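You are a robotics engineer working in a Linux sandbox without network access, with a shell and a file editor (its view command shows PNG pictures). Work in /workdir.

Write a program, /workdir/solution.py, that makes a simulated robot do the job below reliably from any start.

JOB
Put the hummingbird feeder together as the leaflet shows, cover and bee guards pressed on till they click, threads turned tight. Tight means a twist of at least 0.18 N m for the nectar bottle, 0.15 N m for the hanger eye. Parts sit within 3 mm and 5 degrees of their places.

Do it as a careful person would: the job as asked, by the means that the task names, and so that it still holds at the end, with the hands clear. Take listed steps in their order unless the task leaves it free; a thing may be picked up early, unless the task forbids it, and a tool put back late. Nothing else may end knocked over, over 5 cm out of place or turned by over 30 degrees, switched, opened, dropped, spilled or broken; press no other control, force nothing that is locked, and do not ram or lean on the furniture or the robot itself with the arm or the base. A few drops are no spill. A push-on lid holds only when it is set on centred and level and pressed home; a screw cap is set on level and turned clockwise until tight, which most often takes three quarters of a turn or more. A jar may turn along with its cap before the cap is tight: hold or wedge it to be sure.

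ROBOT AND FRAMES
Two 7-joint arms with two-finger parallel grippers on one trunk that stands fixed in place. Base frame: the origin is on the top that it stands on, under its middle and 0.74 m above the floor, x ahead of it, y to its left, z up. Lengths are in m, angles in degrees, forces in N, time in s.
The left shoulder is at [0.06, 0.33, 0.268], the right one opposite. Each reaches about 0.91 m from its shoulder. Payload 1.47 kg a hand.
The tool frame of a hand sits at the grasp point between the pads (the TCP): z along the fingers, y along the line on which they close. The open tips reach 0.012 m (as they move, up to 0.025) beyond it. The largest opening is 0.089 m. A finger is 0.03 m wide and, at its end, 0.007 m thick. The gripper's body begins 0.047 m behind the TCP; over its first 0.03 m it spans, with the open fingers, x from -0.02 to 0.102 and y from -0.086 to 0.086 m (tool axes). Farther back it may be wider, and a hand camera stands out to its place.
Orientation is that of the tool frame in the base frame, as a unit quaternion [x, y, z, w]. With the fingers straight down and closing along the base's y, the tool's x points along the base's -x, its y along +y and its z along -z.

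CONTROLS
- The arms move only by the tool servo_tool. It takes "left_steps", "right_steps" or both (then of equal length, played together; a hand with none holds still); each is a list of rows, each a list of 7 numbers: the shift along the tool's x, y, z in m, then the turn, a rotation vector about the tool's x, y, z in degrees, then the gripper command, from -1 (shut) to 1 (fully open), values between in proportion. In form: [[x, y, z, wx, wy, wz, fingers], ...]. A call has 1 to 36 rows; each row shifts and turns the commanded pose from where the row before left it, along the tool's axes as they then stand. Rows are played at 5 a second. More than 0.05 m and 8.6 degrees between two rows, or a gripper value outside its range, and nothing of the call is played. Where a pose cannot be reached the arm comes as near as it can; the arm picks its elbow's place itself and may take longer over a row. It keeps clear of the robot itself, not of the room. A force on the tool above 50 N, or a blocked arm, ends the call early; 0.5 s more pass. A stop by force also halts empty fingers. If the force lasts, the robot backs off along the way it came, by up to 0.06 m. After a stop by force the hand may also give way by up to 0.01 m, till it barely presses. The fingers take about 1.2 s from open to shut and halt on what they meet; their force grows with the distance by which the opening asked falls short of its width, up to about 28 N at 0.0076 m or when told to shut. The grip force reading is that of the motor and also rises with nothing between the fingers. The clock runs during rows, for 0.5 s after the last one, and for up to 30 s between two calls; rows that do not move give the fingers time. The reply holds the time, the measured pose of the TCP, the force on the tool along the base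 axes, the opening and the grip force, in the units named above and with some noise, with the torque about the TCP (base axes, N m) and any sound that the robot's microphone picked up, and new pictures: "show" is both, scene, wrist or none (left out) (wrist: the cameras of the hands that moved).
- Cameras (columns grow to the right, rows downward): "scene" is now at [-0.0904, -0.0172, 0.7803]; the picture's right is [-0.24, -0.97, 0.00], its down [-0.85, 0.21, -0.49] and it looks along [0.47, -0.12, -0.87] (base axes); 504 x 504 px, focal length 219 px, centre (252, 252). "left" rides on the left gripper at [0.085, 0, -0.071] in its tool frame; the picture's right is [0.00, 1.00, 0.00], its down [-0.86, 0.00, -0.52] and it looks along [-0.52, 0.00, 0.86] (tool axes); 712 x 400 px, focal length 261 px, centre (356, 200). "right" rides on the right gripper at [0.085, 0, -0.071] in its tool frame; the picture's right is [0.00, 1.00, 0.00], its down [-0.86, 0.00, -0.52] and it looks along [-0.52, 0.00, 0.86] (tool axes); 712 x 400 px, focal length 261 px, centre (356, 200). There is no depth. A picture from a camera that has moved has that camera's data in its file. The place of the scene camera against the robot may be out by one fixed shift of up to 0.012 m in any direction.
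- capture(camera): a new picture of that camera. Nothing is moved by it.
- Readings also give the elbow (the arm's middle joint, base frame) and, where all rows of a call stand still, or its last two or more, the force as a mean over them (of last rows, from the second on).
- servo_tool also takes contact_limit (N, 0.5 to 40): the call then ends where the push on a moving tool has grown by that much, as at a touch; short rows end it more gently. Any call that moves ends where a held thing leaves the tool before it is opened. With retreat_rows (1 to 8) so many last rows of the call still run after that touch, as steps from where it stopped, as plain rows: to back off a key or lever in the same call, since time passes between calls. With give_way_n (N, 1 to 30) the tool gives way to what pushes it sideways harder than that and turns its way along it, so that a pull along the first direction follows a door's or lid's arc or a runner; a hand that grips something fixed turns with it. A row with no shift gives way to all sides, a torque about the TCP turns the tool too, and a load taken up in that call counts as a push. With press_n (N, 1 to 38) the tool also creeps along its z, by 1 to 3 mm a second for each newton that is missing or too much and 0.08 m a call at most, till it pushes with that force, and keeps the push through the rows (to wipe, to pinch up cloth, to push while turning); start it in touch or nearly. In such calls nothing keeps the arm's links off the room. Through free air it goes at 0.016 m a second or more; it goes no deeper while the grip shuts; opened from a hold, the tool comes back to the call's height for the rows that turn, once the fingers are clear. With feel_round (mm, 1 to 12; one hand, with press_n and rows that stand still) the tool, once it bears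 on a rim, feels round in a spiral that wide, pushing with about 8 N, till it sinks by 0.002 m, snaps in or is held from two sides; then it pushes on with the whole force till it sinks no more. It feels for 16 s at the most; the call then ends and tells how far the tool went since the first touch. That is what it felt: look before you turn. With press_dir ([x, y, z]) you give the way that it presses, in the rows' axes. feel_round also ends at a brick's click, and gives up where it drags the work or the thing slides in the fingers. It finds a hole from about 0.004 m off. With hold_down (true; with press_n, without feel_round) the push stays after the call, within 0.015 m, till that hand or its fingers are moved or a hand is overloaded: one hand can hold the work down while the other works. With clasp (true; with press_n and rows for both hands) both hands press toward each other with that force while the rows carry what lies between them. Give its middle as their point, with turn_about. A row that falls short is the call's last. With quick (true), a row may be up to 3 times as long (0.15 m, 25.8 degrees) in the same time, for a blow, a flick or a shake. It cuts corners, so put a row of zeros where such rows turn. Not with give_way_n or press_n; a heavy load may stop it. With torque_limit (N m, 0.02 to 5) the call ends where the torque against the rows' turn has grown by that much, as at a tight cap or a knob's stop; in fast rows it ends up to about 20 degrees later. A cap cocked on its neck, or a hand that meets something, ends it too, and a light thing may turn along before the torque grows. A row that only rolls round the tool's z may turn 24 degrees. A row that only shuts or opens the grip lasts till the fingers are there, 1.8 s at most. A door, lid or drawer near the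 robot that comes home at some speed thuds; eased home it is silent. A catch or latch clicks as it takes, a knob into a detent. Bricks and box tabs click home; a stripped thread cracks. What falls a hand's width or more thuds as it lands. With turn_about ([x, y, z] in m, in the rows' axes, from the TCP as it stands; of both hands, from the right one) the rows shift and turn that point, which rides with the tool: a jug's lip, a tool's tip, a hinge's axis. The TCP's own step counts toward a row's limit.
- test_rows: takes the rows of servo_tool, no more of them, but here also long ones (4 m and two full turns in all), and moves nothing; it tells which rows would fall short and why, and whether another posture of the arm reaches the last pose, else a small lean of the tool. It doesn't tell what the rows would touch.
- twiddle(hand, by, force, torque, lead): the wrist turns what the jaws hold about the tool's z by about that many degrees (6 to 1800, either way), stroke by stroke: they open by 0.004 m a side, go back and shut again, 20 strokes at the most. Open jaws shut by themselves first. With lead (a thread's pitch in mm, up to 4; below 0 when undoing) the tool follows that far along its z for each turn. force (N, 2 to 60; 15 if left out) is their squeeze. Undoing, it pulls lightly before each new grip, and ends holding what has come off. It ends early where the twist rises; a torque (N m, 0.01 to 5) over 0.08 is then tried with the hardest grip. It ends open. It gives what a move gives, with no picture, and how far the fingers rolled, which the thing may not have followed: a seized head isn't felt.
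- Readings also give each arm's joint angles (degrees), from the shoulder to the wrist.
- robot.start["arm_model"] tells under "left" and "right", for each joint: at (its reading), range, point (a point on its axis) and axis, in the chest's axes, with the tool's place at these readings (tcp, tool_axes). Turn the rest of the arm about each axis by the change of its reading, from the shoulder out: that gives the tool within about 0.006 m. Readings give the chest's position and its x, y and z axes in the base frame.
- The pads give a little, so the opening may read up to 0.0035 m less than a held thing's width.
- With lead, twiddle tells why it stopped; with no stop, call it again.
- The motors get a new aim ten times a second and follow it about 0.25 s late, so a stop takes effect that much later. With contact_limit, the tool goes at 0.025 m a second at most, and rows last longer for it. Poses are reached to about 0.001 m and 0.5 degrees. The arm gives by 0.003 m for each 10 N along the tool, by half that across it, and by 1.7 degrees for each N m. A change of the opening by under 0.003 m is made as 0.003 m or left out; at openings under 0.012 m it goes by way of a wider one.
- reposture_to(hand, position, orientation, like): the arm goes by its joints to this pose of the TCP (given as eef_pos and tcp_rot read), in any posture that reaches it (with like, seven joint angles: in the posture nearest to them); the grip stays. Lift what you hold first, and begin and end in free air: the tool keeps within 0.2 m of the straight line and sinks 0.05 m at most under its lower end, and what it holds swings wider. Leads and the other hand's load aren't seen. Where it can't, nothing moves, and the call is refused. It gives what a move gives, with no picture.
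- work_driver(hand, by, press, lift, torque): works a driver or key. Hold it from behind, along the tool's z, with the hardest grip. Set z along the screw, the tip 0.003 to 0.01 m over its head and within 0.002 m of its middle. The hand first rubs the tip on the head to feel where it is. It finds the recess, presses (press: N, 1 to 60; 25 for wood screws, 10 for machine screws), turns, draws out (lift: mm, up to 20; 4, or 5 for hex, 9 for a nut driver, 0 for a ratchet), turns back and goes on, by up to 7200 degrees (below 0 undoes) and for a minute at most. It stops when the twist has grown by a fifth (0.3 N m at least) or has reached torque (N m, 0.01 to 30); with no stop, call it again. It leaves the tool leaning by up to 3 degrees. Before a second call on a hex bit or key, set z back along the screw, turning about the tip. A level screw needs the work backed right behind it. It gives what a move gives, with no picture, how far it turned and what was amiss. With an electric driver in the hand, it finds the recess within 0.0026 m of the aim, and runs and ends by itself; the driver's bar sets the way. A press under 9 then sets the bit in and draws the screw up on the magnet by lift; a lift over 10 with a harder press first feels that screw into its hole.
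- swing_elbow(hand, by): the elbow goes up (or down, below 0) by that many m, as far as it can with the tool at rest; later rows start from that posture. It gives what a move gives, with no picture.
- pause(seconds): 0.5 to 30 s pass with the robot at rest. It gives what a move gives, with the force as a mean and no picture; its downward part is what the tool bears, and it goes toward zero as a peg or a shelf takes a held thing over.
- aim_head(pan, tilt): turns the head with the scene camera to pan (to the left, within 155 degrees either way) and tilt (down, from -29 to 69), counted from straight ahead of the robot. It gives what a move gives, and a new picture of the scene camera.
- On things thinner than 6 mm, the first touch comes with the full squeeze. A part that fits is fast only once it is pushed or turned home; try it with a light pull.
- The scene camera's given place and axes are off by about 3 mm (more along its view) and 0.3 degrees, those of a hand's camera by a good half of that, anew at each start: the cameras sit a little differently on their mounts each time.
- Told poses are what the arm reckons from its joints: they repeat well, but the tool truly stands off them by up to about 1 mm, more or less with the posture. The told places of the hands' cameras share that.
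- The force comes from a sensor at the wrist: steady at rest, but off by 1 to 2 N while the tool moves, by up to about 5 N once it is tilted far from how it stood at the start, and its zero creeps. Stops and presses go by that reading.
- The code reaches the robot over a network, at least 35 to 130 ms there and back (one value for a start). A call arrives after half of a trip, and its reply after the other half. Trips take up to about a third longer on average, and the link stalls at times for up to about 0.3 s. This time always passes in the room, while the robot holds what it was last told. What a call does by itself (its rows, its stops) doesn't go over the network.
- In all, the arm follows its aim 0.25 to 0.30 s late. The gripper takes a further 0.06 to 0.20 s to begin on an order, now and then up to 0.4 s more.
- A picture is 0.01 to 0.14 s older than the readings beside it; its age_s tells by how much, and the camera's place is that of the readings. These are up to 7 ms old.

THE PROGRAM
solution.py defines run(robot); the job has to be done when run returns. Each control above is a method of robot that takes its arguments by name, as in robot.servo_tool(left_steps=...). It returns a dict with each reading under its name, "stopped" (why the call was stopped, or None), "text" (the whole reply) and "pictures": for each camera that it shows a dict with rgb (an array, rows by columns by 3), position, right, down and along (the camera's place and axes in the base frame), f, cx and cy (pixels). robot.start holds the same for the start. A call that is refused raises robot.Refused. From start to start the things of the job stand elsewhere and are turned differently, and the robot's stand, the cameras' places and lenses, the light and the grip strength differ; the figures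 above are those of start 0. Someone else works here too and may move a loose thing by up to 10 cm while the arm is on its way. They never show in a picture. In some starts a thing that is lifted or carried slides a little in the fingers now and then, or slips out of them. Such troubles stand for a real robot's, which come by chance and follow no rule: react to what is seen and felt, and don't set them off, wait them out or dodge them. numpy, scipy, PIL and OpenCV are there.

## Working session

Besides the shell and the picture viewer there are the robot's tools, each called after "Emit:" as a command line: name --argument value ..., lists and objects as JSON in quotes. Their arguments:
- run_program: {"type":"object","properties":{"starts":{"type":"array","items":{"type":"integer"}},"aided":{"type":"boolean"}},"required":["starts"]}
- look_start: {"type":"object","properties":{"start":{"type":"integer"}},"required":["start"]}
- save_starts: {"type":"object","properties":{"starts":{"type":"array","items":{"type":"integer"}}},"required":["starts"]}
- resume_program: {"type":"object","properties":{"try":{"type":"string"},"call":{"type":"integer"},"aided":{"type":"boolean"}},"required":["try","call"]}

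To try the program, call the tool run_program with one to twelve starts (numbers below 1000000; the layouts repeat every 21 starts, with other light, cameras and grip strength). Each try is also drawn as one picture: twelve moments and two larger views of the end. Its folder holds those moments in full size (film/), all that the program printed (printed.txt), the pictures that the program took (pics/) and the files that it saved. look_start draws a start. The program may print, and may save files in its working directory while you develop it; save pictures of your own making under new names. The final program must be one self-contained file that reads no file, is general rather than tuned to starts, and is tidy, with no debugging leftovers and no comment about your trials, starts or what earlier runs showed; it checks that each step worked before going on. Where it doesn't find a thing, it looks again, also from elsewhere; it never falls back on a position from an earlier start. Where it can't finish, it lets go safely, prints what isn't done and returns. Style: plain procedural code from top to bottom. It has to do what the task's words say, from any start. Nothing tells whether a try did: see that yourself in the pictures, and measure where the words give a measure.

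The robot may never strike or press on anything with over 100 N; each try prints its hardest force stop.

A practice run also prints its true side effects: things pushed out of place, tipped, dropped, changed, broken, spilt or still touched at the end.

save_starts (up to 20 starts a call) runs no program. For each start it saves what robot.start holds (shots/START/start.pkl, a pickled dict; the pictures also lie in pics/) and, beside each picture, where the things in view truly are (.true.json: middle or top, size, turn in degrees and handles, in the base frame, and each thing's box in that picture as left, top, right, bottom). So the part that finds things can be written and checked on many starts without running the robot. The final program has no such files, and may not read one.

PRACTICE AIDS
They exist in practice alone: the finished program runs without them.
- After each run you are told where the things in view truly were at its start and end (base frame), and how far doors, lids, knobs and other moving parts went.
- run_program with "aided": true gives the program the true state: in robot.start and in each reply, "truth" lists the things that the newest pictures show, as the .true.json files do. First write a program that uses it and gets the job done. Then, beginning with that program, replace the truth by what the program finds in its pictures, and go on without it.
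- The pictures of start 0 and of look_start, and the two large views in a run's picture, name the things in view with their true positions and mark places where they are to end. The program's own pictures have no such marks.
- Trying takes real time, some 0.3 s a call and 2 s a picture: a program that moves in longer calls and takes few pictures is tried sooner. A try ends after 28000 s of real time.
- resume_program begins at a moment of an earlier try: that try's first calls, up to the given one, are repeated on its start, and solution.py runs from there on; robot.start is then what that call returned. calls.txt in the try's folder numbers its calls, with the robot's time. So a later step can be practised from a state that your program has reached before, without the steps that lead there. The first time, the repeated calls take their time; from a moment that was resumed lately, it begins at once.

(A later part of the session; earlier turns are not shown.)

Emit:
run_program --starts '[132,133,134,135,136,137,138,139,140,141,142,143]' --aided true

```text
start 132: the program ran to its end; ended at 1064 s after 684 calls; force stops 0; side effects: none; picture: runs/034_start132/film.png
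truly, at the start (base frame, m): feeder basin middle [0.331, -0.176, 0.017], turned 123.0 degrees; perch ring middle [0.495, -0.322, 0.006], turned 135.0 degrees; feeder flower middle [0.499, -0.103, 0.004], turned 65.0 degrees; feeder flower middle [0.799, -0.394, 0.004], turned -22.0 degrees; feeder flower middle [0.599, -0.138, 0.004], turned -160.0 degrees; feeder flower middle [0.665, -0.206, 0.004], turned 40.0 degrees; feeder flower middle [0.696, -0.358, 0.004], turned -112.0 degrees; ant moat middle [0.617, -0.454, 0.007], turned 171.0 degrees; feeder cover middle [0.27, 0.062, 0.018], turned -44.0 degrees; bee guard middle [0.483, 0.017, 0.007], turned 80.0 degrees; bee guard middle [0.376, 0.017, 0.007], turned 50.0 degrees; nectar bottle middle [0.162, -0.121, 0.026], turned -130.0 degrees; hanger eye middle [0.094, 0.137, 0.011], turned -139.0 degrees; leaflet middle [0.352, -0.517, 0.133], turned 134.0 degrees
truly, at the end (base frame, m): feeder basin middle [0.334, -0.18, 0.017], turned 94.0 degrees; perch ring middle [0.335, -0.179, 0.014], turned 23.0 degrees; feeder flower middle [0.317, -0.137, 0.042], turned -79.0 degrees; feeder flower middle [0.369, -0.15, 0.042], turned -159.0 degrees; feeder flower middle [0.323, -0.225, 0.042], turned 53.0 degrees; feeder flower middle [0.288, -0.183, 0.042], turned -95.0 degrees; ant moat middle [0.333, -0.18, 0.18], turned 159.0 degrees; feeder cover middle [0.334, -0.18, 0.041], turned -49.0 degrees; bee guard middle [0.288, -0.184, 0.053], turned 21.0 degrees; bee guard middle [0.323, -0.225, 0.053], turned 159.0 degrees; bee guard middle [0.369, -0.15, 0.053], turned -17.0 degrees; bee guard middle [0.316, -0.137, 0.053], turned -22.0 degrees; nectar bottle middle [0.334, -0.18, 0.113], turned -106.0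 degrees; hanger eye middle [0.334, -0.18, 0.204], turned -50.0 degrees; leaflet middle [0.352, -0.517, 0.133], turned 134.0 degrees
Setback: the flower needs another grip.
Setback: the grip on the guard is 0 mm wide.
Setback: the grip on the eye is 28 mm wide.
The feeder is assembled.
t 1063.7 calls 684 pics 76 cpu 61

start 133: the program ran to its end; ended at 3586 s after 2191 calls; force stops 0; side effects: none; picture: runs/034_start133/film.png
truly, at the start (base frame, m): feeder basin middle [0.33, -0.115, 0.017], turned 42.0 degrees; perch ring middle [0.477, -0.355, 0.006], turned -40.0 degrees; feeder flower middle [0.632, -0.221, 0.004], turned 71.0 degrees; feeder flower middle [0.692, -0.26, 0.004], turned -85.0 degrees; feeder flower middle [0.393, 0.004, 0.004], turned -80.0 degrees; feeder flower middle [0.353, 0.106, 0.004], turned 179.0 degrees; feeder flower middle [0.521, -0.138, 0.004], turned -47.0 degrees; ant moat middle [0.594, -0.455, 0.007], turned 104.0 degrees; feeder cover middle [0.118, -0.174, 0.018], turned 143.0 degrees; bee guard middle [0.228, 0.174, 0.007], turned -13.0 degrees; bee guard middle [0.406, -0.213, 0.007], turned 99.0 degrees; nectar bottle middle [0.282, 0.01, 0.026], turned 50.0 degrees; hanger eye middle [0.22, 0.1, 0.011], turned -13.0 degrees; leaflet middle [0.315, -0.556, 0.133], turned 139.0 degrees
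truly, at the end (base frame, m): feeder basin middle [0.331, -0.111, 0.017], turned 43.0 degrees; perch ring middle [0.33, -0.11, 0.014], turned 104.0 degrees; feeder flower middle [0.307, -0.072, 0.042], turned 1.0 degrees; feeder flower middle [0.328, -0.157, 0.042], turned 0.0 degrees; feeder flower middle [0.361, -0.076, 0.042], turned -144.0 degrees; feeder flower middle [0.286, -0.122, 0.042], turned 149.0 degrees; feeder flower middle [0.374, -0.128, 0.042], turned 130.0 degrees; ant moat middle [0.594, -0.455, 0.007], turned 104.0 degrees; feeder cover middle [0.331, -0.111, 0.041], turned 104.0 degrees; bee guard middle [0.207, 0.022, 0.007], turned 95.0 degrees; bee guard middle [0.286, -0.122, 0.053], turned -71.0 degrees; bee guard middle [0.328, -0.157, 0.053], turned 77.0 degrees; bee guard middle [0.374, -0.128, 0.053], turned -81.0 degrees; bee guard middle [0.067, -0.067, 0.007], turned 160.0 degrees; nectar bottle middle [0.449, -0.275, 0.076], turned 44.0 degrees; hanger eye middle [0.22, 0.1, 0.011], turned -13.0 degrees
Setback: the grip on the guard is 0 mm wide.
Setback: the guard cannot be gripped from above.
Setback: the guard cannot be gripped from above.
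Setback: the guard cannot be gripped from above.
Setback: the guard cannot be gripped from above.
Setback: the guard cannot be gripped from above.
Setback: the guard cannot be gripped from above.
Setback: the guard cannot be gripped from above.
Setback: the guard cannot be gripped from above.
Setback: the guard cannot be gripped from above.
Setback: the guard cannot be gripped from above.
Setback: the guard cannot be gripped from above.
Setback: the guard cannot be gripped from above.
Setback: the guard cannot be gripped from above.
Setback: the guard cannot be gripped from above.
Setback: the guard cannot be gripped from above.
Not done: guard, guard, bottle, moat, eye
t 3586.2 calls 2191 pics 270 cpu 267

start 134: the program ran to its end; ended at 1057 s after 833 calls; force stops 0; side effects: none; picture: runs/034_start134/film.png
truly, at the start (base frame, m): feeder basin middle [0.44, 0.153, 0.017], turned -171.0 degrees; perch ring middle [0.654, 0.11, 0.006], turned -105.0 degrees; feeder flower middle [0.626, 0.341, 0.004], turned -38.0 degrees; feeder flower middle [0.814, 0.214, 0.004], turned -112.0 degrees; feeder flower middle [0.535, 0.265, 0.004], turned 117.0 degrees; feeder flower middle [0.738, 0.3, 0.004], turned -36.0 degrees; feeder flower middle [0.34, 0.357, 0.004], turned 114.0 degrees; ant moat middle [0.864, 0.29, 0.007], turned 93.0 degrees; feeder cover middle [0.232, 0.192, 0.018], turned -3.0 degrees; bee guard middle [0.412, 0.261, 0.007], turned 141.0 degrees; bee guard middle [0.255, 0.365, 0.007], turned 97.0 degrees; bee guard middle [0.335, 0.304, 0.007], turned -169.0 degrees; nectar bottle middle [0.168, 0.009, 0.026], turned 6.0 degrees; hanger eye middle [0.294, -0.033, 0.011], turned -126.0 degrees; leaflet middle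 [0.579, -0.209, 0.133], turned 166.0 degrees
truly, at the end (base frame, m): feeder basin middle [0.439, 0.151, 0.017], turned -174.0 degrees; perch ring middle [0.439, 0.151, 0.014], turned 28.0 degrees; feeder flower middle [0.417, 0.191, 0.042], turned -74.0 degrees; feeder flower middle [0.48, 0.13, 0.042], turned 126.0 degrees; feeder flower middle [0.432, 0.106, 0.042], turned 74.0 degrees; feeder flower middle [0.393, 0.143, 0.042], turned -74.0 degrees; feeder flower middle [0.471, 0.183, 0.042], turned 68.0 degrees; ant moat middle [0.864, 0.29, 0.007], turned 93.0 degrees; feeder cover middle [0.439, 0.151, 0.041], turned -45.0 degrees; bee guard middle [0.418, 0.192, 0.053], turned 140.0 degrees; bee guard middle [0.432, 0.106, 0.053], turned 94.0 degrees; bee guard middle [0.471, 0.184, 0.053], turned -179.0 degrees; bee guard middle [0.393, 0.144, 0.053], turned 165.0 degrees; nectar bottle middle [0.168, 0.009, 0.026], turned 6.0 degrees; hanger eye middle [0.294, -0.033, 0.011], turned -126.0 degrees
Setback: the guard is not where it was.
Setback: the guard is nowhere to be seen.
Setback: the guard is nowhere to be seen.
Setback: the guard is not where it was.
Setback: the guard is nowhere to be seen.
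Setback: the guard is nowhere to be seen.
Setback: the guard is nowhere to be seen.
Not done: guard, bottle, moat, eye
t 1056.8 calls 833 pics 239 cpu 82

start 135: the program ran to its end; ended at 917 s after 618 calls; force stops 0; side effects: none; picture: runs/034_start135/film.png
truly, at the start (base frame, m): feeder basin middle [0.411, 0.197, 0.017], turned 24.0 degrees; perch ring middle [0.62, 0.078, 0.006], turned 178.0 degrees; feeder flower middle [0.758, 0.119, 0.004], turned 118.0 degrees; feeder flower middle [0.757, 0.055, 0.004], turned -177.0 degrees; feeder flower middle [0.705, 0.339, 0.004], turned -175.0 degrees; feeder flower middle [0.49, 0.342, 0.004], turned 153.0 degrees; ant moat middle [0.692, 0.227, 0.007], turned 110.0 degrees; feeder cover middle [0.305, -0.075, 0.018], turned 4.0 degrees; nectar bottle middle [0.012, 0.205, 0.026], turned 143.0 degrees; hanger eye middle [0.105, -0.03, 0.011], turned 140.0 degrees; leaflet middle [0.661, -0.165, 0.133], turned 171.0 degrees
truly, at the end (base frame, m): feeder basin middle [0.415, 0.2, 0.017], turned 5.0 degrees; perch ring middle [0.415, 0.2, 0.014], turned -155.0 degrees; feeder flower middle [0.377, 0.226, 0.042], turned 91.0 degrees; feeder flower middle [0.428, 0.245, 0.042], turned 91.0 degrees; feeder flower middle [0.461, 0.202, 0.042], turned 166.0 degrees; feeder flower middle [0.379, 0.172, 0.042], turned 84.0 degrees; ant moat middle [0.416, 0.201, 0.18], turned 117.0 degrees; feeder cover middle [0.415, 0.2, 0.041], turned -15.0 degrees; bee guard middle [0.379, 0.171, 0.053], turned -3.0 degrees; bee guard middle [0.377, 0.225, 0.053], turned 39.0 degrees; bee guard middle [0.427, 0.245, 0.053], turned -86.0 degrees; bee guard middle [0.461, 0.203, 0.053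], turned -81.0 degrees; nectar bottle middle [0.415, 0.2, 0.113], turned 172.0 degrees; hanger eye middle [0.415, 0.2, 0.204], turned 114.0 degrees
Setback: the grip on the ring is 0 mm wide.
The feeder is assembled.
t 916.9 calls 618 pics 69 cpu 42

start 136: the program ran to its end; ended at 1181 s after 734 calls; force stops 0; side effects: none; picture: runs/034_start136/film.png
truly, at the start (base frame, m): feeder basin middle [0.309, 0.127, 0.017], turned 174.0 degrees; perch ring middle [0.519, 0.132, 0.006], turned -178.0 degrees; feeder flower middle [0.598, 0.267, 0.004], turned 131.0 degrees; feeder flower middle [0.786, 0.218, 0.004], turned 38.0 degrees; feeder flower middle [0.426, 0.348, 0.004], turned 28.0 degrees; feeder flower middle [0.36, 0.247, 0.004], turned 88.0 degrees; ant moat middle [0.669, 0.072, 0.007], turned -91.0 degrees; feeder cover middle [-0.11, 0.262, 0.018], turned -48.0 degrees; nectar bottle middle [-0.177, 0.059, 0.026], turned 90.0 degrees; hanger eye middle [0.151, 0.19, 0.011], turned -64.0 degrees; leaflet middle [0.497, -0.129, 0.133], turned 176.0 degrees
truly, at the end (base frame, m): feeder basin middle [0.306, 0.124, 0.017], turned 134.0 degrees; perch ring middle [0.305, 0.124, 0.014], turned 135.0 degrees; feeder flower middle [0.266, 0.146, 0.042], turned -32.0 degrees; feeder flower middle [0.325, 0.082, 0.042], turned -156.0 degrees; feeder flower middle [0.315, 0.169, 0.042], turned -120.0 degrees; feeder flower middle [0.272, 0.092, 0.042], turned 22.0 degrees; feeder flower middle [0.351, 0.129, 0.042], turned 23.0 degrees; ant moat middle [0.306, 0.123, 0.18], turned -113.0 degrees; feeder cover middle [0.306, 0.124, 0.041], turned -155.0 degrees; bee guard middle [0.315, 0.169, 0.053], turned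 -138.0 degrees; bee guard middle [0.326, 0.082, 0.053], turned -169.0 degrees; bee guard middle [0.352, 0.129, 0.053], turned -125.0 degrees; bee guard middle [0.266, 0.146, 0.053], turned 164.0 degrees; bee guard middle [0.272, 0.092, 0.053], turned 77.0 degrees; nectar bottle middle [0.306, 0.124, 0.113], turned -111.0 degrees; hanger eye middle [0.306, 0.124, 0.204], turned -21.0 degrees
Setback: the flower slipped.
Setback: the flower slipped.
Setback: no free way for the right arm.
Setback: no free way for the right arm.
Setback: the right arm was stopped on its way.
The feeder is assembled.
t 1180.7 calls 734 pics 73 cpu 134

start 137: the program ran to its end; ended at 878 s after 563 calls; force stops 0; side effects: none; picture: runs/034_start137/film.png
truly, at the start (base frame, m): feeder basin middle [0.476, -0.186, 0.017], turned -19.0 degrees; perch ring middle [0.277, -0.114, 0.006], turned 5.0 degrees; feeder flower middle [0.309, -0.32, 0.004], turned 78.0 degrees; feeder flower middle [0.359, -0.38, 0.004], turned -50.0 degrees; feeder flower middle [0.448, -0.34, 0.004], turned -39.0 degrees; feeder flower middle [0.44, -0.062, 0.004], turned -50.0 degrees; feeder flower middle [0.205, -0.253, 0.004], turned 83.0 degrees; ant moat middle [0.078, -0.192, 0.007], turned -2.0 degrees; feeder cover middle [0.698, -0.036, 0.018], turned 99.0 degrees; bee guard middle [0.545, -0.362, 0.007], turned 94.0 degrees; bee guard middle [0.574, -0.064, 0.007], turned -162.0 degrees; bee guard middle [0.746, -0.143, 0.007], turned 91.0 degrees; bee guard middle [0.497, -0.343, 0.007], turned -31.0 degrees; nectar bottle middle [0.871, -0.058, 0.026], turned 78.0 degrees; hanger eye middle [0.619, -0.294, 0.011], turned -24.0 degrees; leaflet middle [0.365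, 0.144, 0.133], turned -5.0 degrees
truly, at the end (base frame, m): feeder basin middle [0.475, -0.189, 0.017], turned -58.0 degrees; perch ring middle [0.474, -0.188, 0.014], turned -56.0 degrees; feeder flower middle [0.458, -0.232, 0.042], turned 121.0 degrees; feeder flower middle [0.514, -0.164, 0.042], turned -88.0 degrees; feeder flower middle [0.51, -0.218, 0.042], turned -89.0 degrees; feeder flower middle [0.429, -0.186, 0.042], turned -162.0 degrees; feeder flower middle [0.463, -0.144, 0.042], turned 56.0 degrees; ant moat middle [0.475, -0.19, 0.18], turned -34.0 degrees; feeder cover middle [0.475, -0.189, 0.041], turned 87.0 degrees; bee guard middle [0.513, -0.163, 0.053], turned 101.0 degrees; bee guard middle [0.459, -0.232, 0.053], turned 31.0 degrees; bee guard middle [0.463, -0.144, 0.053], turned 160.0 degrees; bee guard middle [0.429, -0.186, 0.053], turned 16.0 degrees; bee guard middle [0.511, -0.217, 0.053], turned -46.0 degrees; nectar bottle middle [0.475, -0.189, 0.113], turned 58.0 degrees; hanger eye middle [0.475, -0.189, 0.204], turned 50.0 degrees
The feeder is assembled.
t 878.1 calls 563 pics 63 cpu 35

start 138: the program ran to its end; ended at 121 s after 62 calls; force stops 0; side effects: none; picture: runs/034_start138/film.png
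truly, at the start (base frame, m): feeder basin middle [0.217, 0.192, 0.017], turned 179.0 degrees; perch ring middle [0.238, -0.035, 0.006], turned 179.0 degrees; feeder flower middle [0.399, -0.023, 0.004], turned 11.0 degrees; feeder flower middle [0.031, -0.147, 0.004], turned 162.0 degrees; feeder flower middle [0.206, -0.217, 0.004], turned 83.0 degrees; feeder flower middle [0.379, 0.079, 0.004], turned -122.0 degrees; feeder flower middle [0.089, 0.17, 0.004], turned 13.0 degrees; ant moat middle [0.345, -0.295, 0.007], turned 48.0 degrees; feeder cover middle [0.241, 0.373, 0.018], turned 66.0 degrees; bee guard middle [0.403, 0.15, 0.007], turned 158.0 degrees; bee guard middle [0.369, 0.452, 0.007], turned -119.0 degrees; nectar bottle middle [0.28, 0.525, 0.026], turned -163.0 degrees; hanger eye middle [0.397, 0.278, 0.011], turned -68.0 degrees
truly, at the end (base frame, m): feeder basin middle [0.218, 0.191, 0.017], turned 179.0 degrees; perch ring middle [0.219, 0.192, 0.014], turned 5.0 degrees; feeder flower middle [0.031, -0.147, 0.004], turned 162.0 degrees; feeder flower middle [0.206, -0.217, 0.004], turned 83.0 degrees; feeder flower middle [0.379, 0.079, 0.004], turned -122.0 degrees; feeder flower middle [0.089, 0.17, 0.004], turned 13.0 degrees; ant moat middle [0.345, -0.295, 0.007], turned 48.0 degrees; feeder cover middle [0.241, 0.373, 0.018], turned 66.0 degrees; bee guard middle [0.403, 0.15, 0.007], turned 158.0 degrees; bee guard middle [0.079, 0.427, 0.007], turned -40.0 degrees; bee guard middle [0.147, 0.555, 0.007], turned -58.0 degrees; bee guard middle [0.125, 0.616, 0.007], turned 47.0 degrees; bee guard middle [0.369, 0.452, 0.007], turned -119.0 degrees; nectar bottle middle [0.28, 0.525, 0.026], turned -163.0 degrees; hanger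 eye middle [0.397, 0.278, 0.011], turned -68.0 degrees; leaflet middle [-0.169, -0.021, 0.133], turned 86.0 degrees
Setback: the ring did not go home.
Setback: no place to set the ring down.
Setback: no place to set the ring down.
Setback: no place to set the ring down.
Setback: no place to set the ring down.
Setback: no place to set the ring down.
Setback: no place to set the ring down.
Setback: no place to set the ring down.
Setback: no place to set the ring down.
Setback: no place to set the ring down.
Setback: no place to set the ring down.
Setback: no place to set the ring down.
Setback: no place to set the ring down.
Setback: no place to set the ring down.
Setback: no place to set the ring down.
Setback: no place to set the ring down.
Setback: no place to set the ring down.
Setback: no place to set the ring down.
Not done: ring, cover, flower, flower, flower, flower, flower, guard, guard, guard, guard, guard, bottle, moat, eye
t 121.5 calls 62 pics 16 cpu 32

start 139: the program ran to its end; ended at 997 s after 648 calls; force stops 0; side effects: none; picture: runs/034_start139/film.png
truly, at the start (base frame, m): feeder basin middle [0.394, -0.079, 0.017], turned -135.0 degrees; perch ring middle [0.522, -0.23, 0.006], turned -147.0 degrees; feeder flower middle [0.529, 0.039, 0.004], turned -86.0 degrees; feeder flower middle [0.702, -0.335, 0.004], turned -5.0 degrees; feeder flower middle [0.479, -0.018, 0.004], turned -27.0 degrees; feeder flower middle [0.731, -0.234, 0.004], turned 82.0 degrees; feeder flower middle [0.375, 0.118, 0.004], turned -131.0 degrees; ant moat middle [0.57, -0.421, 0.007], turned -160.0 degrees; feeder cover middle [0.128, -0.186, 0.018], turned 169.0 degrees; bee guard middle [0.318, 0.166, 0.007], turned -126.0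 degrees; bee guard middle [0.225, 0.246, 0.007], turned 72.0 degrees; bee guard middle [0.275, 0.19, 0.007], turned 68.0 degrees; bee guard middle [0.444, 0.139, 0.007], turned 140.0 degrees; nectar bottle middle [0.252, 0.011, 0.026], turned -12.0 degrees; hanger eye middle [0.093, 0.05, 0.011], turned -27.0 degrees; leaflet middle [0.379, -0.514, 0.133], turned 139.0 degrees
truly, at the end (base frame, m): feeder basin middle [0.394, -0.082, 0.017], turned -160.0 degrees; perch ring middle [0.394, -0.082, 0.014], turned -66.0 degrees; feeder flower middle [0.436, -0.063, 0.042], turned -96.0 degrees; feeder flower middle [0.425, -0.116, 0.042], turned -26.0 degrees; feeder flower middle [0.372, -0.122, 0.042], turned 122.0 degrees; feeder flower middle [0.389, -0.036, 0.042], turned 41.0 degrees; feeder flower middle [0.349, -0.072, 0.042], turned 113.0 degrees; ant moat middle [0.395, -0.082, 0.18], turned -78.0 degrees; feeder cover middle [0.394, -0.082, 0.041], turned 151.0 degrees; bee guard middle [0.372, -0.122, 0.053], turned 151.0 degrees; bee guard middle [0.436, -0.062, 0.053], turned 26.0 degrees; bee guard middle [0.349, -0.073, 0.053], turned 141.0 degrees; bee guard middle [0.389, -0.036, 0.053], turned -25.0 degrees; nectar bottle middle [0.394, -0.082, 0.113], turned 136.0 degrees; hanger eye middle [0.394, -0.082, 0.204], turned -51.0 degrees
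Setback: the flower needs another grip.
Setback: no place to set the bottle down.
Setback: the guard is not where it was.
The feeder is assembled.
t 997.2 calls 648 pics 74 cpu 62

start 140: the program ran to its end; ended at 815 s after 549 calls; force stops 0; side effects: none; picture: runs/034_start140/film.png
truly, at the start (base frame, m): feeder basin middle [0.403, -0.203, 0.017], turned -141.0 degrees; perch ring middle [0.569, -0.3, 0.006], turned -44.0 degrees; feeder flower middle [0.63, -0.475, 0.004], turned -162.0 degrees; feeder flower middle [0.598, -0.121, 0.004], turned 19.0 degrees; feeder flower middle [0.461, -0.075, 0.004], turned -94.0 degrees; feeder flower middle [0.671, -0.416, 0.004], turned 112.0 degrees; feeder flower middle [0.707, -0.344, 0.004], turned -99.0 degrees; ant moat middle [0.685, -0.165, 0.007], turned 50.0 degrees; feeder cover middle [0.248, -0.124, 0.018], turned -139.0 degrees; bee guard middle [0.514, -0.163, 0.007], turned -121.0 degrees; bee guard middle [0.381, 0.192, 0.007], turned 22.0 degrees; bee guard middle [0.656, -0.064, 0.007], turned -48.0 degrees; bee guard middle [0.299, 0.121, 0.007], turned -140.0 degrees; nectar bottle middle [0.171, 0.057, 0.026], turned 115.0 degrees; hanger eye middle [0.493, 0.064, 0.011], turned 23.0 degrees; leaflet middle [0.389, -0.526, 0.133], turned 135.0 degrees
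truly, at the end (base frame, m): feeder basin middle [0.412, -0.198, 0.017], turned -154.0 degrees; perch ring middle [0.413, -0.198, 0.014], turned -105.0 degrees; feeder flower middle [0.383, -0.162, 0.042], turned -134.0 degrees; feeder flower middle [0.369, -0.215, 0.042], turned 65.0 degrees; feeder flower middle [0.456, -0.21, 0.042], turned -61.0 degrees; feeder flower middle [0.437, -0.159, 0.042], turned 81.0 degrees; feeder flower middle [0.414, -0.244, 0.042], turned -148.0 degrees; ant moat middle [0.413, -0.198, 0.18], turned 39.0 degrees; feeder cover middle [0.412, -0.198, 0.041], turned -177.0 degrees; bee guard middle [0.369, -0.215, 0.053], turned -113.0 degrees; bee guard middle [0.414, -0.244, 0.053], turned -178.0 degrees; bee guard middle [0.437, -0.16, 0.053], turned 7.0 degrees; bee guard middle [0.383, -0.163, 0.053], turned -111.0 degrees; bee guard middle [0.456, -0.21, 0.053], turned 145.0 degrees; nectar bottle middle [0.412, -0.198, 0.113], turned 156.0 degrees; hanger eye middle [0.412, -0.198, 0.204], turned 73.0 degrees
The feeder is assembled.
t 814.7 calls 549 pics 63 cpu 35

start 141: the program ran to its end; ended at 889 s after 584 calls; force stops 0; side effects: none; picture: runs/034_start141/film.png
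truly, at the start (base frame, m): feeder basin middle [0.309, -0.188, 0.017], turned 44.0 degrees; perch ring middle [0.46, -0.339, 0.006], turned 135.0 degrees; feeder flower middle [0.454, -0.154, 0.004], turned 102.0 degrees; feeder flower middle [0.678, -0.368, 0.004], turned 78.0 degrees; feeder flower middle [0.562, -0.166, 0.004], turned -44.0 degrees; feeder flower middle [0.714, -0.246, 0.004], turned -44.0 degrees; feeder flower middle [0.651, -0.295, 0.004], turned -120.0 degrees; ant moat middle [0.528, -0.502, 0.007], turned -22.0 degrees; feeder cover middle [0.12, -0.09, 0.018], turned -45.0 degrees; bee guard middle [0.432, -0.198, 0.007], turned 119.0 degrees; bee guard middle [0.515, -0.067, 0.007], turned 169.0 degrees; bee guard middle [0.043, 0.066, 0.007], turned -73.0 degrees; bee guard middle [0.435, -0.053, 0.007], turned 55.0 degrees; bee guard middle [0.381, 0.048, 0.007], turned -153.0 degrees; nectar bottle middle [0.139, 0.132, 0.026], turned -38.0 degrees; hanger eye middle [0.325, -0.008, 0.011], turned -139.0 degrees
truly, at the end (base frame, m): feeder basin middle [0.31, -0.184, 0.017], turned 17.0 degrees; perch ring middle [0.311, -0.183, 0.014], turned 103.0 degrees; feeder flower middle [0.286, -0.145, 0.042], turned 4.0 degrees; feeder flower middle [0.353, -0.2, 0.042], turned -152.0 degrees; feeder flower middle [0.266, -0.196, 0.042], turned -77.0 degrees; feeder flower middle [0.308, -0.229, 0.042], turned -4.0 degrees; feeder flower middle [0.339, -0.149, 0.042], turned -148.0 degrees; ant moat middle [0.31, -0.184, 0.18], turned -33.0 degrees; feeder cover middle [0.31, -0.184, 0.041], turned -39.0 degrees; bee guard middle [0.339, -0.148, 0.053], turned 2.0 degrees; bee guard middle [0.266, -0.196, 0.053], turned 134.0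 degrees; bee guard middle [0.285, -0.146, 0.053], turned -143.0 degrees; bee guard middle [0.308, -0.23, 0.053], turned 69.0 degrees; bee guard middle [0.353, -0.201, 0.053], turned 91.0 degrees; nectar bottle middle [0.31, -0.184, 0.113], turned 59.0 degrees; hanger eye middle [0.31, -0.184, 0.204], turned -114.0 degrees
The feeder is assembled.
t 888.5 calls 584 pics 65 cpu 44

start 142: the program ran to its end; ended at 1126 s after 748 calls; force stops 0; side effects: none; picture: runs/034_start142/film.png
truly, at the start (base frame, m): feeder basin middle [0.2, -0.152, 0.017], turned 101.0 degrees; perch ring middle [0.109, -0.496, 0.006], turned 6.0 degrees; feeder flower middle [0.274, -0.661, 0.004], turned -10.0 degrees; feeder flower middle [0.087, -0.218, 0.004], turned 158.0 degrees; feeder flower middle [0.131, -0.658, 0.004], turned -166.0 degrees; feeder flower middle [0.333, -0.475, 0.004], turned -115.0 degrees; feeder flower middle [0.186, -0.275, 0.004], turned -31.0 degrees; ant moat middle [0.269, -0.359, 0.007], turned 48.0 degrees; feeder cover middle [0.173, 0.046, 0.018], turned 171.0 degrees; bee guard middle [0.357, -0.191, 0.007], turned -2.0 degrees; nectar bottle middle [0.187, 0.21, 0.026], turned -24.0 degrees; hanger eye middle [0.051, 0.157, 0.011], turned -54.0 degrees
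truly, at the end (base frame, m): feeder basin middle [0.199, -0.148, 0.017], turned 86.0 degrees; perch ring middle [0.199, -0.149, 0.014], turned 179.0 degrees; feeder flower middle [0.243, -0.161, 0.042], turned 78.0 degrees; feeder flower middle [0.156, -0.163, 0.042], turned -134.0 degrees; feeder flower middle [0.225, -0.11, 0.042], turned 151.0 degrees; feeder flower middle [0.171, -0.111, 0.042], turned 10.0 degrees; feeder flower middle [0.2, -0.194, 0.042], turned -79.0 degrees; ant moat middle [0.2, -0.147, 0.18], turned 110.0 degrees; feeder cover middle [0.199, -0.148, 0.041], turned 109.0 degrees; bee guard middle [0.156, -0.163, 0.053], turned -21.0 degrees; bee guard middle [0.172, -0.111, 0.053], turned -18.0 degrees; bee guard middle [0.2, -0.194, 0.053], turned -53.0 degrees; bee guard middle [0.226, -0.11, 0.053], turned 87.0 degrees; bee guard middle [0.243, -0.161, 0.053], turned 122.0 degrees; nectar bottle middle [0.199, -0.148, 0.113], turned 95.0 degrees; hanger eye middle [0.199, -0.148, 0.204], turned -23.0 degrees
Setback: the grip on the ring is 0 mm wide.
Setback: the grip on the flower is 0 mm wide.
Setback: the left arm did not get through.
Setback: no free way for the left arm.
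Setback: the right arm did not get through.
Setback: the right arm did not get through.
Setback: the left arm did not get through.
Setback: the grip on the eye is 29 mm wide.
The feeder is assembled.
t 1126.1 calls 748 pics 81 cpu 64

start 143: the program ran to its end; ended at 916 s after 606 calls; force stops 0; side effects: none; picture: runs/034_start143/film.png
truly, at the start (base frame, m): feeder basin middle [0.381, -0.12, 0.017], turned 110.0 degrees; perch ring middle [0.578, -0.295, 0.006], turned 33.0 degrees; feeder flower middle [0.814, -0.269, 0.004], turned -10.0 degrees; feeder flower middle [0.626, -0.101, 0.004], turned -136.0 degrees; feeder flower middle [0.452, 0.031, 0.004], turned 153.0 degrees; feeder flower middle [0.557, -0.087, 0.004], turned 90.0 degrees; feeder flower middle [0.476, 0.097, 0.004], turned -123.0 degrees; ant moat middle [0.647, -0.477, 0.007], turned -60.0 degrees; feeder cover middle [0.171, -0.002, 0.018], turned -140.0 degrees; bee guard middle [0.503, -0.02, 0.007], turned 28.0 degrees; bee guard middle [0.427, 0.137, 0.007], turned 175.0 degrees; bee guard middle [0.399, 0.045, 0.007], turned -13.0 degrees; nectar bottle middle [0.03, 0.156, 0.026], turned 26.0 degrees; hanger eye middle [0.338, 0.047, 0.011], turned 155.0 degrees; leaflet middle [0.327, -0.462, 0.133], turned 131.0 degrees
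truly, at the end (base frame, m): feeder basin middle [0.38, -0.117, 0.017], turned 109.0 degrees; perch ring middle [0.38, -0.117, 0.014], turned 30.0 degrees; feeder flower middle [0.374, -0.163, 0.042], turned -9.0 degrees; feeder flower middle [0.411, -0.084, 0.042], turned -86.0 degrees; feeder flower middle [0.358, -0.078, 0.042], turned 135.0 degrees; feeder flower middle [0.335, -0.126, 0.042], turned 132.0 degrees; feeder flower middle [0.421, -0.137, 0.042], turned -148.0 degrees; ant moat middle [0.647, -0.477, 0.007], turned -60.0 degrees; feeder cover middle [0.38, -0.117, 0.041], turned -115.0 degrees; bee guard middle [0.375, -0.163, 0.053], turned -176.0 degrees; bee guard middle [0.358, -0.077, 0.053], turned 4.0 degrees; bee guard middle [0.411, -0.084, 0.053], turned -162.0 degrees; bee guard middle [0.335, -0.126, 0.053], turned -2.0 degrees; bee guard middle [0.422, -0.137, 0.053], turned -61.0 degrees; nectar bottle middle [-0.18, -0.182, 0.026], turned -78.0 degrees; hanger eye middle [0.338, 0.047, 0.011], turned 155.0 degrees
Setback: no place to set the bottle down.
Setback: no place to set the bottle down.
Setback: no place to set the bottle down.
Setback: no place to set the bottle down.
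Setback: no place to set the bottle down.
Setback: no place to set the bottle down.
Setback: no place to set the bottle down.
Setback: no place to set the bottle down.
Setback: no place to set the bottle down.
Setback: no place to set the bottle down.
Setback: no place to set the bottle down.
Setback: no place to set the bottle down.
Setback: no place to set the bottle down.
Setback: no place to set the bottle down.
Setback: no place to set the bottle down.
Setback: no place to set the bottle down.
Setback: no place to set the bottle down.
Setback: no place to set the bottle down.
Not done: bottle, moat, eye
t 916.0 calls 606 pics 103 cpu 131
```

```bash
cd /workdir; grep -l "pop" runs/034*/log.txt; grep -c EXCEPTION runs/034*/log.txt | grep -v ':0'; cat dev/lg.sh; cat runs/034_start138/log.txt | cut -c1-200 | head -40
```

```text
#!/bin/bash
# lg.sh run from to
f=$(ls -d /workdir/runs/$1* | head -1)/log.txt
awk -v a=${2:-0} -v b=${3:-99999} '$1>=a && $1<=b' $f | grep -v -E "${4:-hover err|believed feeder|dots fit|feeder outline|> recover|TEXT heard: snap}" | cut -c1-${5:-170} | sed 's/  */ /g'
  13.7 c10 p6 > follow left 1 [-28.,-14.5,0.,91.6,0.,102.9,130.]
  16.8 c13 p7 > follow left 1 [-28.,-14.5,0.,91.6,0.,102.9,20.]
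  20.6 c16 p8 > follow left 1 [-28.,-14.5,0.,91.6,0.,102.9,-90.]
  25.2 c20 p9 > follow right 1 [42.,-14.5,0.,91.6,0.,102.9,-130.]
  27.4 c23 p10 > follow right 1 [42.,-14.5,0.,91.6,0.,102.9,-20.]
  31.9 c27 p11 > follow right 1 [42.,-14.5,0.,91.6,0.,102.9,90.]
  37.7 c32 p13 > mount ring ========= ((mo 35 -30) (ey 42 29) (gu 40 15) (fl 38 8) (fl 40 -2) (gu 37 45) (ba 22 19) (gu 12 62) (gu 15 56) (co 24 37) (bo 21 50) (gu 8 42) (fl 20 -22) (ri 24 -3) (fl 9 1
  37.7 c32 p13 > pick_up ring [0.24,-0.03] right lean 0 cost 0.607 [58.9,-19.4,-0.6,148.3,-0.3,51.1,112.5]
  46.8 c33 p13 > follow right 1 [58.9,-19.4,-0.6,148.3,-0.3,51.1,112.5]
  50.5 c37 p14 examine ring (([238.6,-35.1] 1 0.568) ([238.6,-35.1] 1 0.568))
  56.4 c40 p14 gripped ring w 6.7 tcp [314.3,10.7,26.9] F 27.9
  59.6 c44 p15    true-believed load (tool axes) [-0.16,0.1,-1.63] tilt 0
  59.6 c44 p15 > put_on ring right
  59.6 c44 p15 > follow left 1 [112.,-43.6,0.,111.6,0.,112.1,-89.2]
  64.8 c46 p15 > follow right 1 [66.,27.,-0.3,91.3,0.2,61.9,-63.]
  70.6 c50 p15 NEW leaflet [-169.,-21.,133.] tilt 0
  70.6 c50 p16    true-believed load (tool axes) [0.05,-0.49,1.21] tilt 1
  70.6 c50 p16 feeder outline [216.7,192.3] 1
  70.6 c50 p16    true-believed feeder [0.27,-0.33] cover [24.3,180.7] 12.0
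  79.3 c53 p16 hover err [0.7,-1.18]
  89.4 c57 p16 home at 15.4
  93.5 c59 p16 SETBACK the ring did not go home
  93.5 c59 p16 > recover
  93.5 c59 p16 > set_down (right) True
  93.5 c59 p16 SETBACK no place to set the ring down
  93.5 c59 p16 > recover
  93.5 c59 p16 > set_down (right) True
  93.5 c59 p16 SETBACK no place to set the ring down
  93.5 c59 p16 > recover
  93.5 c59 p16 > set_down (right) True
  93.5 c59 p16 SETBACK no place to set the ring down
  93.5 c59 p16 > recover
  93.5 c59 p16 > set_down (right) True
  93.5 c59 p16 SETBACK no place to set the ring down
  93.5 c59 p16 > recover
  93.5 c59 p16 > set_down (right) True
  93.5 c59 p16 SETBACK no place to set the ring down
  93.5 c59 p16 > recover
  93.5 c59 p16 > set_down (right) True
  93.5 c59 p16 SETBACK no place to set the ring down
```

```bash
cd /workdir; cat src/55_grips.py
```

```text
# ---------------------------------------------------------------- how each part is gripped and where it goes

# Opening to approach with, width when held, height of the fingertips and of the middle of the grip, all in mm.
GRIPS = {'basin': (18, 5.7, 12, 24), 'ring': (16, 7.3, 2.5, 5), 'cover': (56, 48.7, 25, 31),
         'flower': (39, 28.8, 1.6, 5), 'guard': (27, 16, 3.5, 7), 'bottle': (74, 51.2, 102, 113),
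         'moat': (68, 53.5, 4, 9), 'eye': (40, 4.8, 32, 42)}
LYING_GRIPS = {'bottle': (86, 52, 12, 26), 'eye': (44, 22, 4, 11), 'guard': (34, 16, 2.5, 8)}
ALONG_LYING = {'bottle': (0.085, 0.11, 0.06), 'eye': (0.0225, 0.025), 'guard': (0.008,)}
BANKS = {'bottle': (0, -12, 12, -22, 22), 'eye': (0, -12, 12), 'guard': (0,)}
ERECTING_LEANS = {'bottle': (45, 30, 57, -33, 15), 'eye': (57, 66, -33), 'guard': (76, 68)}
PAD_HALF = 15.5 * MM
GUARD_DROP = 8 * MM  # leaning fingers meet the table before a guard between them does

# Height above the table of a part's underside where it first meets the feeder, and where it ends.
ENTRY = {'ring': 0.034, 'cover': 0.034, 'flower': 0.0555, 'guard': 0.0555, 'bottle': 0.0585, 'moat': 0.189, 'eye': 0.189}
SEAT = {'ring': 0.008, 'cover': 0.0225, 'flower': 0.038, 'guard': 0.046, 'bottle': 0.038, 'moat': 0.173, 'eye': 0.177}
TIGHT = {'bottle': 0.18, 'eye': 0.15}
PITCH = {'bottle': 4 * MM, 'eye': 1 * MM}


def grip_numbers(kind, T):
    return np.array((GRIPS if stance(T) else LYING_GRIPS)[kind]) * MM


def grip_pose(kind, T, point, yaw, lean, bank):
    """The tool pose at which the pads close on a part at a point of the table, with their lowest corner off it.

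    The tool leans about the line on which it closes, and banks about the axis of a part that lies on its side."""
    _, width, tips, middle = grip_numbers(kind, T)
    if bank:
        tips = max(tips, middle - (middle - 0.002 - (width / 2 + 0.007) * abs(np.sin(bank))) / np.cos(bank))
    R, side, pivot = tool_axes(yaw, lean), np.sign(lean), np.r_[point[:2], middle]
    ahead = min((middle - tips) / np.tan(2 * abs(lean) + 1e-9), PAD_HALF * np.cos(lean))
    corner = (tips - middle) * UP - side * ahead * heading(yaw)
    banked = pose(pivot, Rotation.from_rotvec(bank * heading(yaw)).as_matrix())
    return banked @ pose(corner - R @ [-side * PAD_HALF, 0, tip_reach(width)], R)


def grip_options(kind, T, leans):
    """Tool poses at which a part can be gripped, each with a cost."""
    own, ways = yaw_of(T[:3, 0]), []
    if not stance(T):
        for (rank, along), flip, bank in product(enumerate(ALONG_LYING[kind]), (0, np.pi), BANKS[kind]):
            ways.append((carried(T, along * UP), yaw_of(T[:3, 2]) + flip, bank * DEG, 0.3 * rank + abs(bank) / 25))
    elif kind in ('ring', 'basin'):
        for k, off, side in product(range(5), (0, -14, 14), (-90, 90)):
            angle = own + FIFTH * (k + 0.5) + off * DEG
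            point = T[:3, 3] + (0.089 if kind == 'ring' else 0.0583) * heading(angle)
            ways.append((point, angle + side * DEG, 0, abs(off) / 70))
    elif kind in ('cover', 'flower'):
        for k, side in product(range(5), (-90, 90)):
            point = T[:3, 3] - (kind == 'cover') * 0.8 * MM * heading(own + k * FIFTH)
            ways.append((point, own + k * FIFTH + side * DEG, 0, 0))
    else:
        ways = [(T[:3, 3], own + turn * DEG, 0, 0) for turn in range(0, 360, 180 if kind == 'eye' else 18)]
    if kind in ('flower', 'guard') and stance(T) > 0:
        ways += [(point + off * heading(yaw), yaw, 0, 0.7) for point, yaw, _, _ in ways for off in (-0.007, 0.007)]
    best = 0 if stance(T) > 0 else ERECTING_LEANS[kind][0]
    return [SimpleNamespace(tool=grip_pose(kind, T, point, yaw, lean * DEG, bank), lean=lean,
                            cost=cost + abs(lean - best) / 50)
            for point, yaw, bank, cost in ways for lean in leans]


def look_pose(axes, target, distance, floor=0.09, slant=0.38):
    """The tool pose that shows a target well above the fingers in the hand's picture."""
    T = pose(target - axes @ (CAMERA_MOUNT[:3, 3] + distance * np.array([-np.sin(slant), 0, np.cos(slant)])), axes)
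    return shifted(T, max(floor - T[2, 3], 0) * UP)


def raised(T, height):
    return shifted(T, max(height - T[2, 3], 0) * UP)


def pick_stops(kind, T, grip):
    """Where the tool looks at a part, where it stands over it, and where it grips it."""
    size = RADIUS[kind] if stance(T) else HEIGHT[kind] / 2
    top = middle_of(kind, T) + abs(stance(T)) * HEIGHT[kind] / 2 * UP
    over = shifted(grip, max(top[2] + 0.055 - grip[2, 3], 0.04) * UP)
    return [look_pose(grip[:3, :3], top, 0.15 + size, over[2, 3] + 0.025), over, grip]


def lift_pose(kind, T, grip):
    return shifted(grip, (0.11 if kind in ('ring', 'basin') else 0.075) * UP)


def plan_pick(hand, thing, grip, start=None):
    stops = pick_stops(thing.kind, thing.pose, grip)
    shape = hand_shape(grip_numbers(thing.kind, thing.pose)[0])
    if start is not None:
        stops = [tool(hand)] + stops
    return plan_visit(hand, stops + [lift_pose(thing.kind, thing.pose, grip)], shape, [thing], start)


def load_for(hand, thing, grip):
    """A part as it will sit in the hand, once the closing fingers have brought it to their middle."""
    T = np.linalg.inv(grip) @ thing.pose
    if thing.kind == 'flower':
        T[1, 3] = -1.1 * MM * np.sign(np.cos(5 * np.arctan2(T[1, 1], T[1, 0])))
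    else:
        T[1, 3] = np.sign(T[1, 3]) * {'ring': 0.087, 'basin': 0.0575}.get(thing.kind, 0)
    opened, width = grip_numbers(thing.kind, thing.pose)[:2]
    return SimpleNamespace(hand=hand, kind=thing.kind, pose=T, width=width, opened=opened)


def seat_options(kind, feeder, port):
    """Poses in which a part may end on the feeder, each with a cost."""
    if kind in ('flower', 'guard'):
        place = feeder @ upright(PORT_CIRCLE * heading(port * FIFTH) + SEAT[kind] * UP, port * FIFTH)
        turns = np.arange(0, 360, 72 if kind == 'flower' else 12)
    else:
        place = feeder @ pose(SEAT[kind] * UP)
        turns = np.arange(0, 360, 72 if kind == 'cover' else 24)
    return [place @ upright([0, 0, 0], turn * DEG) for turn in turns]


def feeder_look(load, feeder, seat):
    """The tool pose that shows the place of a held part without the part hiding it."""
    axes = (seat @ np.linalg.inv(load.pose))[:3, :3]
    target = np.r_[feeder.pose[:2, 3], ENTRY[load.kind]]
    aside = {'ring': (0.04, -0.08 * np.sign(load.pose[1, 3]), 0.13), 'cover': (0.035, 0.14, 0.13),
             'bottle': (0.035, 0.09, 0.16)}.get(load.kind)
    if aside is None:
        return [look_pose(axes, target, 0.165 if load.kind == 'eye' else 0.155, slant=0.38 if target[2] > 0.1 else 0.26)]
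    return [pose(target - axes @ (np.array(aside) * [1, side, 1]), axes) for side in (1, -1)[:1 + (load.kind != 'ring')]]


def mounting_plans(load, feeder, port, gone=()):
    """The visits to the feeder that put a held part in its place, once some things are gone from the table."""
    for seat in seat_options(load.kind, feeder.pose, port):
        end = seat @ np.linalg.inv(load.pose)
        outward = (end - feeder.pose)[:3, 3] * [1, 1, 0] / PORT_CIRCLE
        if load.kind in ('flower', 'guard') and (abs(end[:3, 1] @ outward) > 0.37 or np.linalg.norm(outward) < 0.95):
            continue
        for look in feeder_look(load, feeder, seat):
            stops = [look, shifted(end, (ENTRY[load.kind] - SEAT[load.kind] + 0.03) * UP), end]
            if load.kind in TIGHT:
                stops += [end @ upright([0, 0, 0], turn * DEG) for turn in (110, 215)]
            plan = plan_visit(load.hand, stops, hand_shape(load.opened, load), [feeder, *gone])
            if plan:
                plan.seat, plan.port = seat, port
                yield plan


def failures(plan):
    """How often no way was found to about the posture that a plan begins with."""
    return sum(hand == plan.hand and np.abs(q - plan.postures[0]).max() < 0.5 for hand, q in S.dead_ends)


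def burden(plan):
    return plan.cost + 2 * failures(plan)


def preference(plan):
    """A plan's cost with the way to it; chance has a share that grows with each setback, so that others get tried."""
    way = np.abs(plan.postures[0] - joints(plan.hand)).max()
    return burden(plan) + 0.1 * way + 0.3 * (plan.hand != S.last_hand) + 0.4 * S.setbacks * S.random.random()


def serving_costs(kind, feeder, ports, gone, enough=0.5):
    """For each hand that can put this kind of part on the feeder, what that costs; a low enough cost ends the search."""
    part = SimpleNamespace(kind=kind, pose=np.eye(4))
    grips = [option.tool for option in grip_options(kind, part.pose, [0])[:2 if kind == 'ring' else 1]]
    costs = {}
    for hand, port, grip in product(HANDS, ports, grips):
        plans = mounting_plans(load_for(hand, part, grip), feeder, port, gone)
        while costs.get(hand, 9) > enough and (plan := next(plans, None)):
            costs[hand] = min(plan.cost, costs.get(hand, 9))
    return costs


def pick_plans(thing, hands, leans):
    """The ways to pick a thing up; hands gives each hand's extra cost."""
    for hand, option in product(hands, grip_options(thing.kind, thing.pose, leans)):
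        plan = plan_pick(hand, thing, option.tool)
        if plan:
            plan.cost += option.cost + hands[hand]
            plan.load, plan.lean = load_for(hand, thing, option.tool), option.lean
            yield plan


def footprint(kind, erect):
    """The radius that a part takes up on the table."""
    return RADIUS['ring'] if kind == 'basin' else max(RADIUS[kind], 0.03) if erect else HEIGHT[kind] / 2


def room_round(points, skip):
    """How far points of the table are from the things on it."""
    x, y, radius, _ = posts(skip).T
    return (np.hypot(points[:, :1] - x, points[:, 1:2] - y) - radius).min(axis=1)


def free_spots(size, hands, skip):
    """Clear places on the table, well within reach of one of the hands and not far from the feeder, best first."""
    grid, faces, feet = S.cells, leaflet_faces(S.leaflet), FIXED_SPHERES[FIXED_SPHERES[:, 2] < 0.3, :3]
    room = np.min([room_round(grid, skip), flat_distance(grid[:, None], grid[~S.seen]).min(axis=1, initial=9),
                   (grid @ faces[:, :3].T + faces[:, 3]).max(axis=1) - 0.04, inside_table(grid) - 0.02,
                   flat_distance(grid[:, None], feet).min(axis=1) - 0.1], axis=0)
    reach = np.min([np.abs(flat_distance(grid, SHOULDER[hand]) - 0.47) for hand in hands], axis=0)
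    cost = (10 * np.maximum(reach - 0.1, 0) + 15 * np.maximum(size + 0.07 - room, 0) + flat_distance(grid, S.site)
            + 5 * np.maximum(0.2 - inside_table(grid), 0))
    spots = []
    for k in np.argsort(cost):
        if room[k] > size + 0.012 and len(spots) < 14 and all(flat_distance(grid[k], p) > 0.06 for p in spots):
            spots.append(grid[k])
    return spots


def plan_setting_down(load, takers, skip, erect):
    """A visit that sets a held part on a free place near the feeder's, where one of the takers can grip it well."""
    kind, tool_uppermost = load.kind, upright([0, 0, 0], -np.pi / 2 - yaw_of(load.pose[2]))
    for spot in free_spots(footprint(kind, erect), takers, skip):
        plans = []
        for yaw in np.arange(0, 360, 24) * DEG:
            place = upright(spot, yaw) if erect else lying(kind, spot, yaw) @ tool_uppermost
            end = shifted(place @ np.linalg.inv(load.pose), (kind == 'guard') * GUARD_DROP * UP)
            stops = [shifted(end, 0.085 * UP), end, shifted(end, 0.12 * UP)]
            plan = plan_visit(load.hand, stops, hand_shape(load.opened, load), skip)
            if plan and not failures(plan):
                plan.place = place
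                plans.append(plan)
        for plan in sorted(plans, key=preference)[:3]:
            if suits(SimpleNamespace(kind=kind, pose=plan.place), takers, skip):
                return plan
    return None


def suits(thing, takers, skip):
    """Whether work could go on with a thing if it stood there, in place of those to skip."""
    things = S.things
    S.things = [other for other in things if not any(other is old for old in skip)] + [thing]
    if thing.kind == 'basin':
        good = workable(thing)
    else:
        plans = pick_plans(thing, dict.fromkeys(takers, 0), [0] if stance(thing.pose) else ERECTING_LEANS[thing.kind])
        good = any(plan.cost < 1.3 and plan.load.pose[2, 2] < -0.2 for plan in plans)
    S.things = things
    return good


def workable(feeder):
    """Whether every step can be done with ease on a basin at this place."""
    for step, kind in enumerate(SEAT):
        gone = [thing for thing in S.things if thing.kind in list(SEAT)[:step + (kind != 'flower')]]
        for port in range(5 if kind == 'flower' else 1):
            if min(serving_costs(kind, feeder, [port], gone, 1.5).values(), default=9) > 1.5:
                return False
    return True


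def plan_moving(thing, takers, limit):
    """A way to pick up a thing that has to be stood up or brought nearer before it can be mounted, or None."""
    leans = (0, 15, 30, 45, 58, 70, -18, -33) if stance(thing.pose) > 0 else {*ERECTING_LEANS[thing.kind], 66, 30, 15, 0}
    ways, tried = [], set()
    for plan in pick_plans(thing, {hand: 0.2 * (hand not in takers) for hand in HANDS}, leans):
        if plan.load.pose[2, 2] < -0.2:
            ways.append((preference(plan) + 3 * max(plan.load.pose[2, 2] + 0.7, 0), plan, True))
        if stance(thing.pose) < 1:
            ways.append((preference(plan) + 2 + S.shifts, plan, False))
    for _, plan, erect in sorted(ways, key=lambda way: way[0]):
        manner = plan.hand, erect, round(plan.load.pose[2, 2], 1), round(plan.load.pose[0, 2], 1)
        if manner not in tried and burden(plan) < limit:
            tried.add(manner)
            if plan_setting_down(plan.load, takers, [thing], erect):
                plan.erect = erect
                return plan
    return None
```

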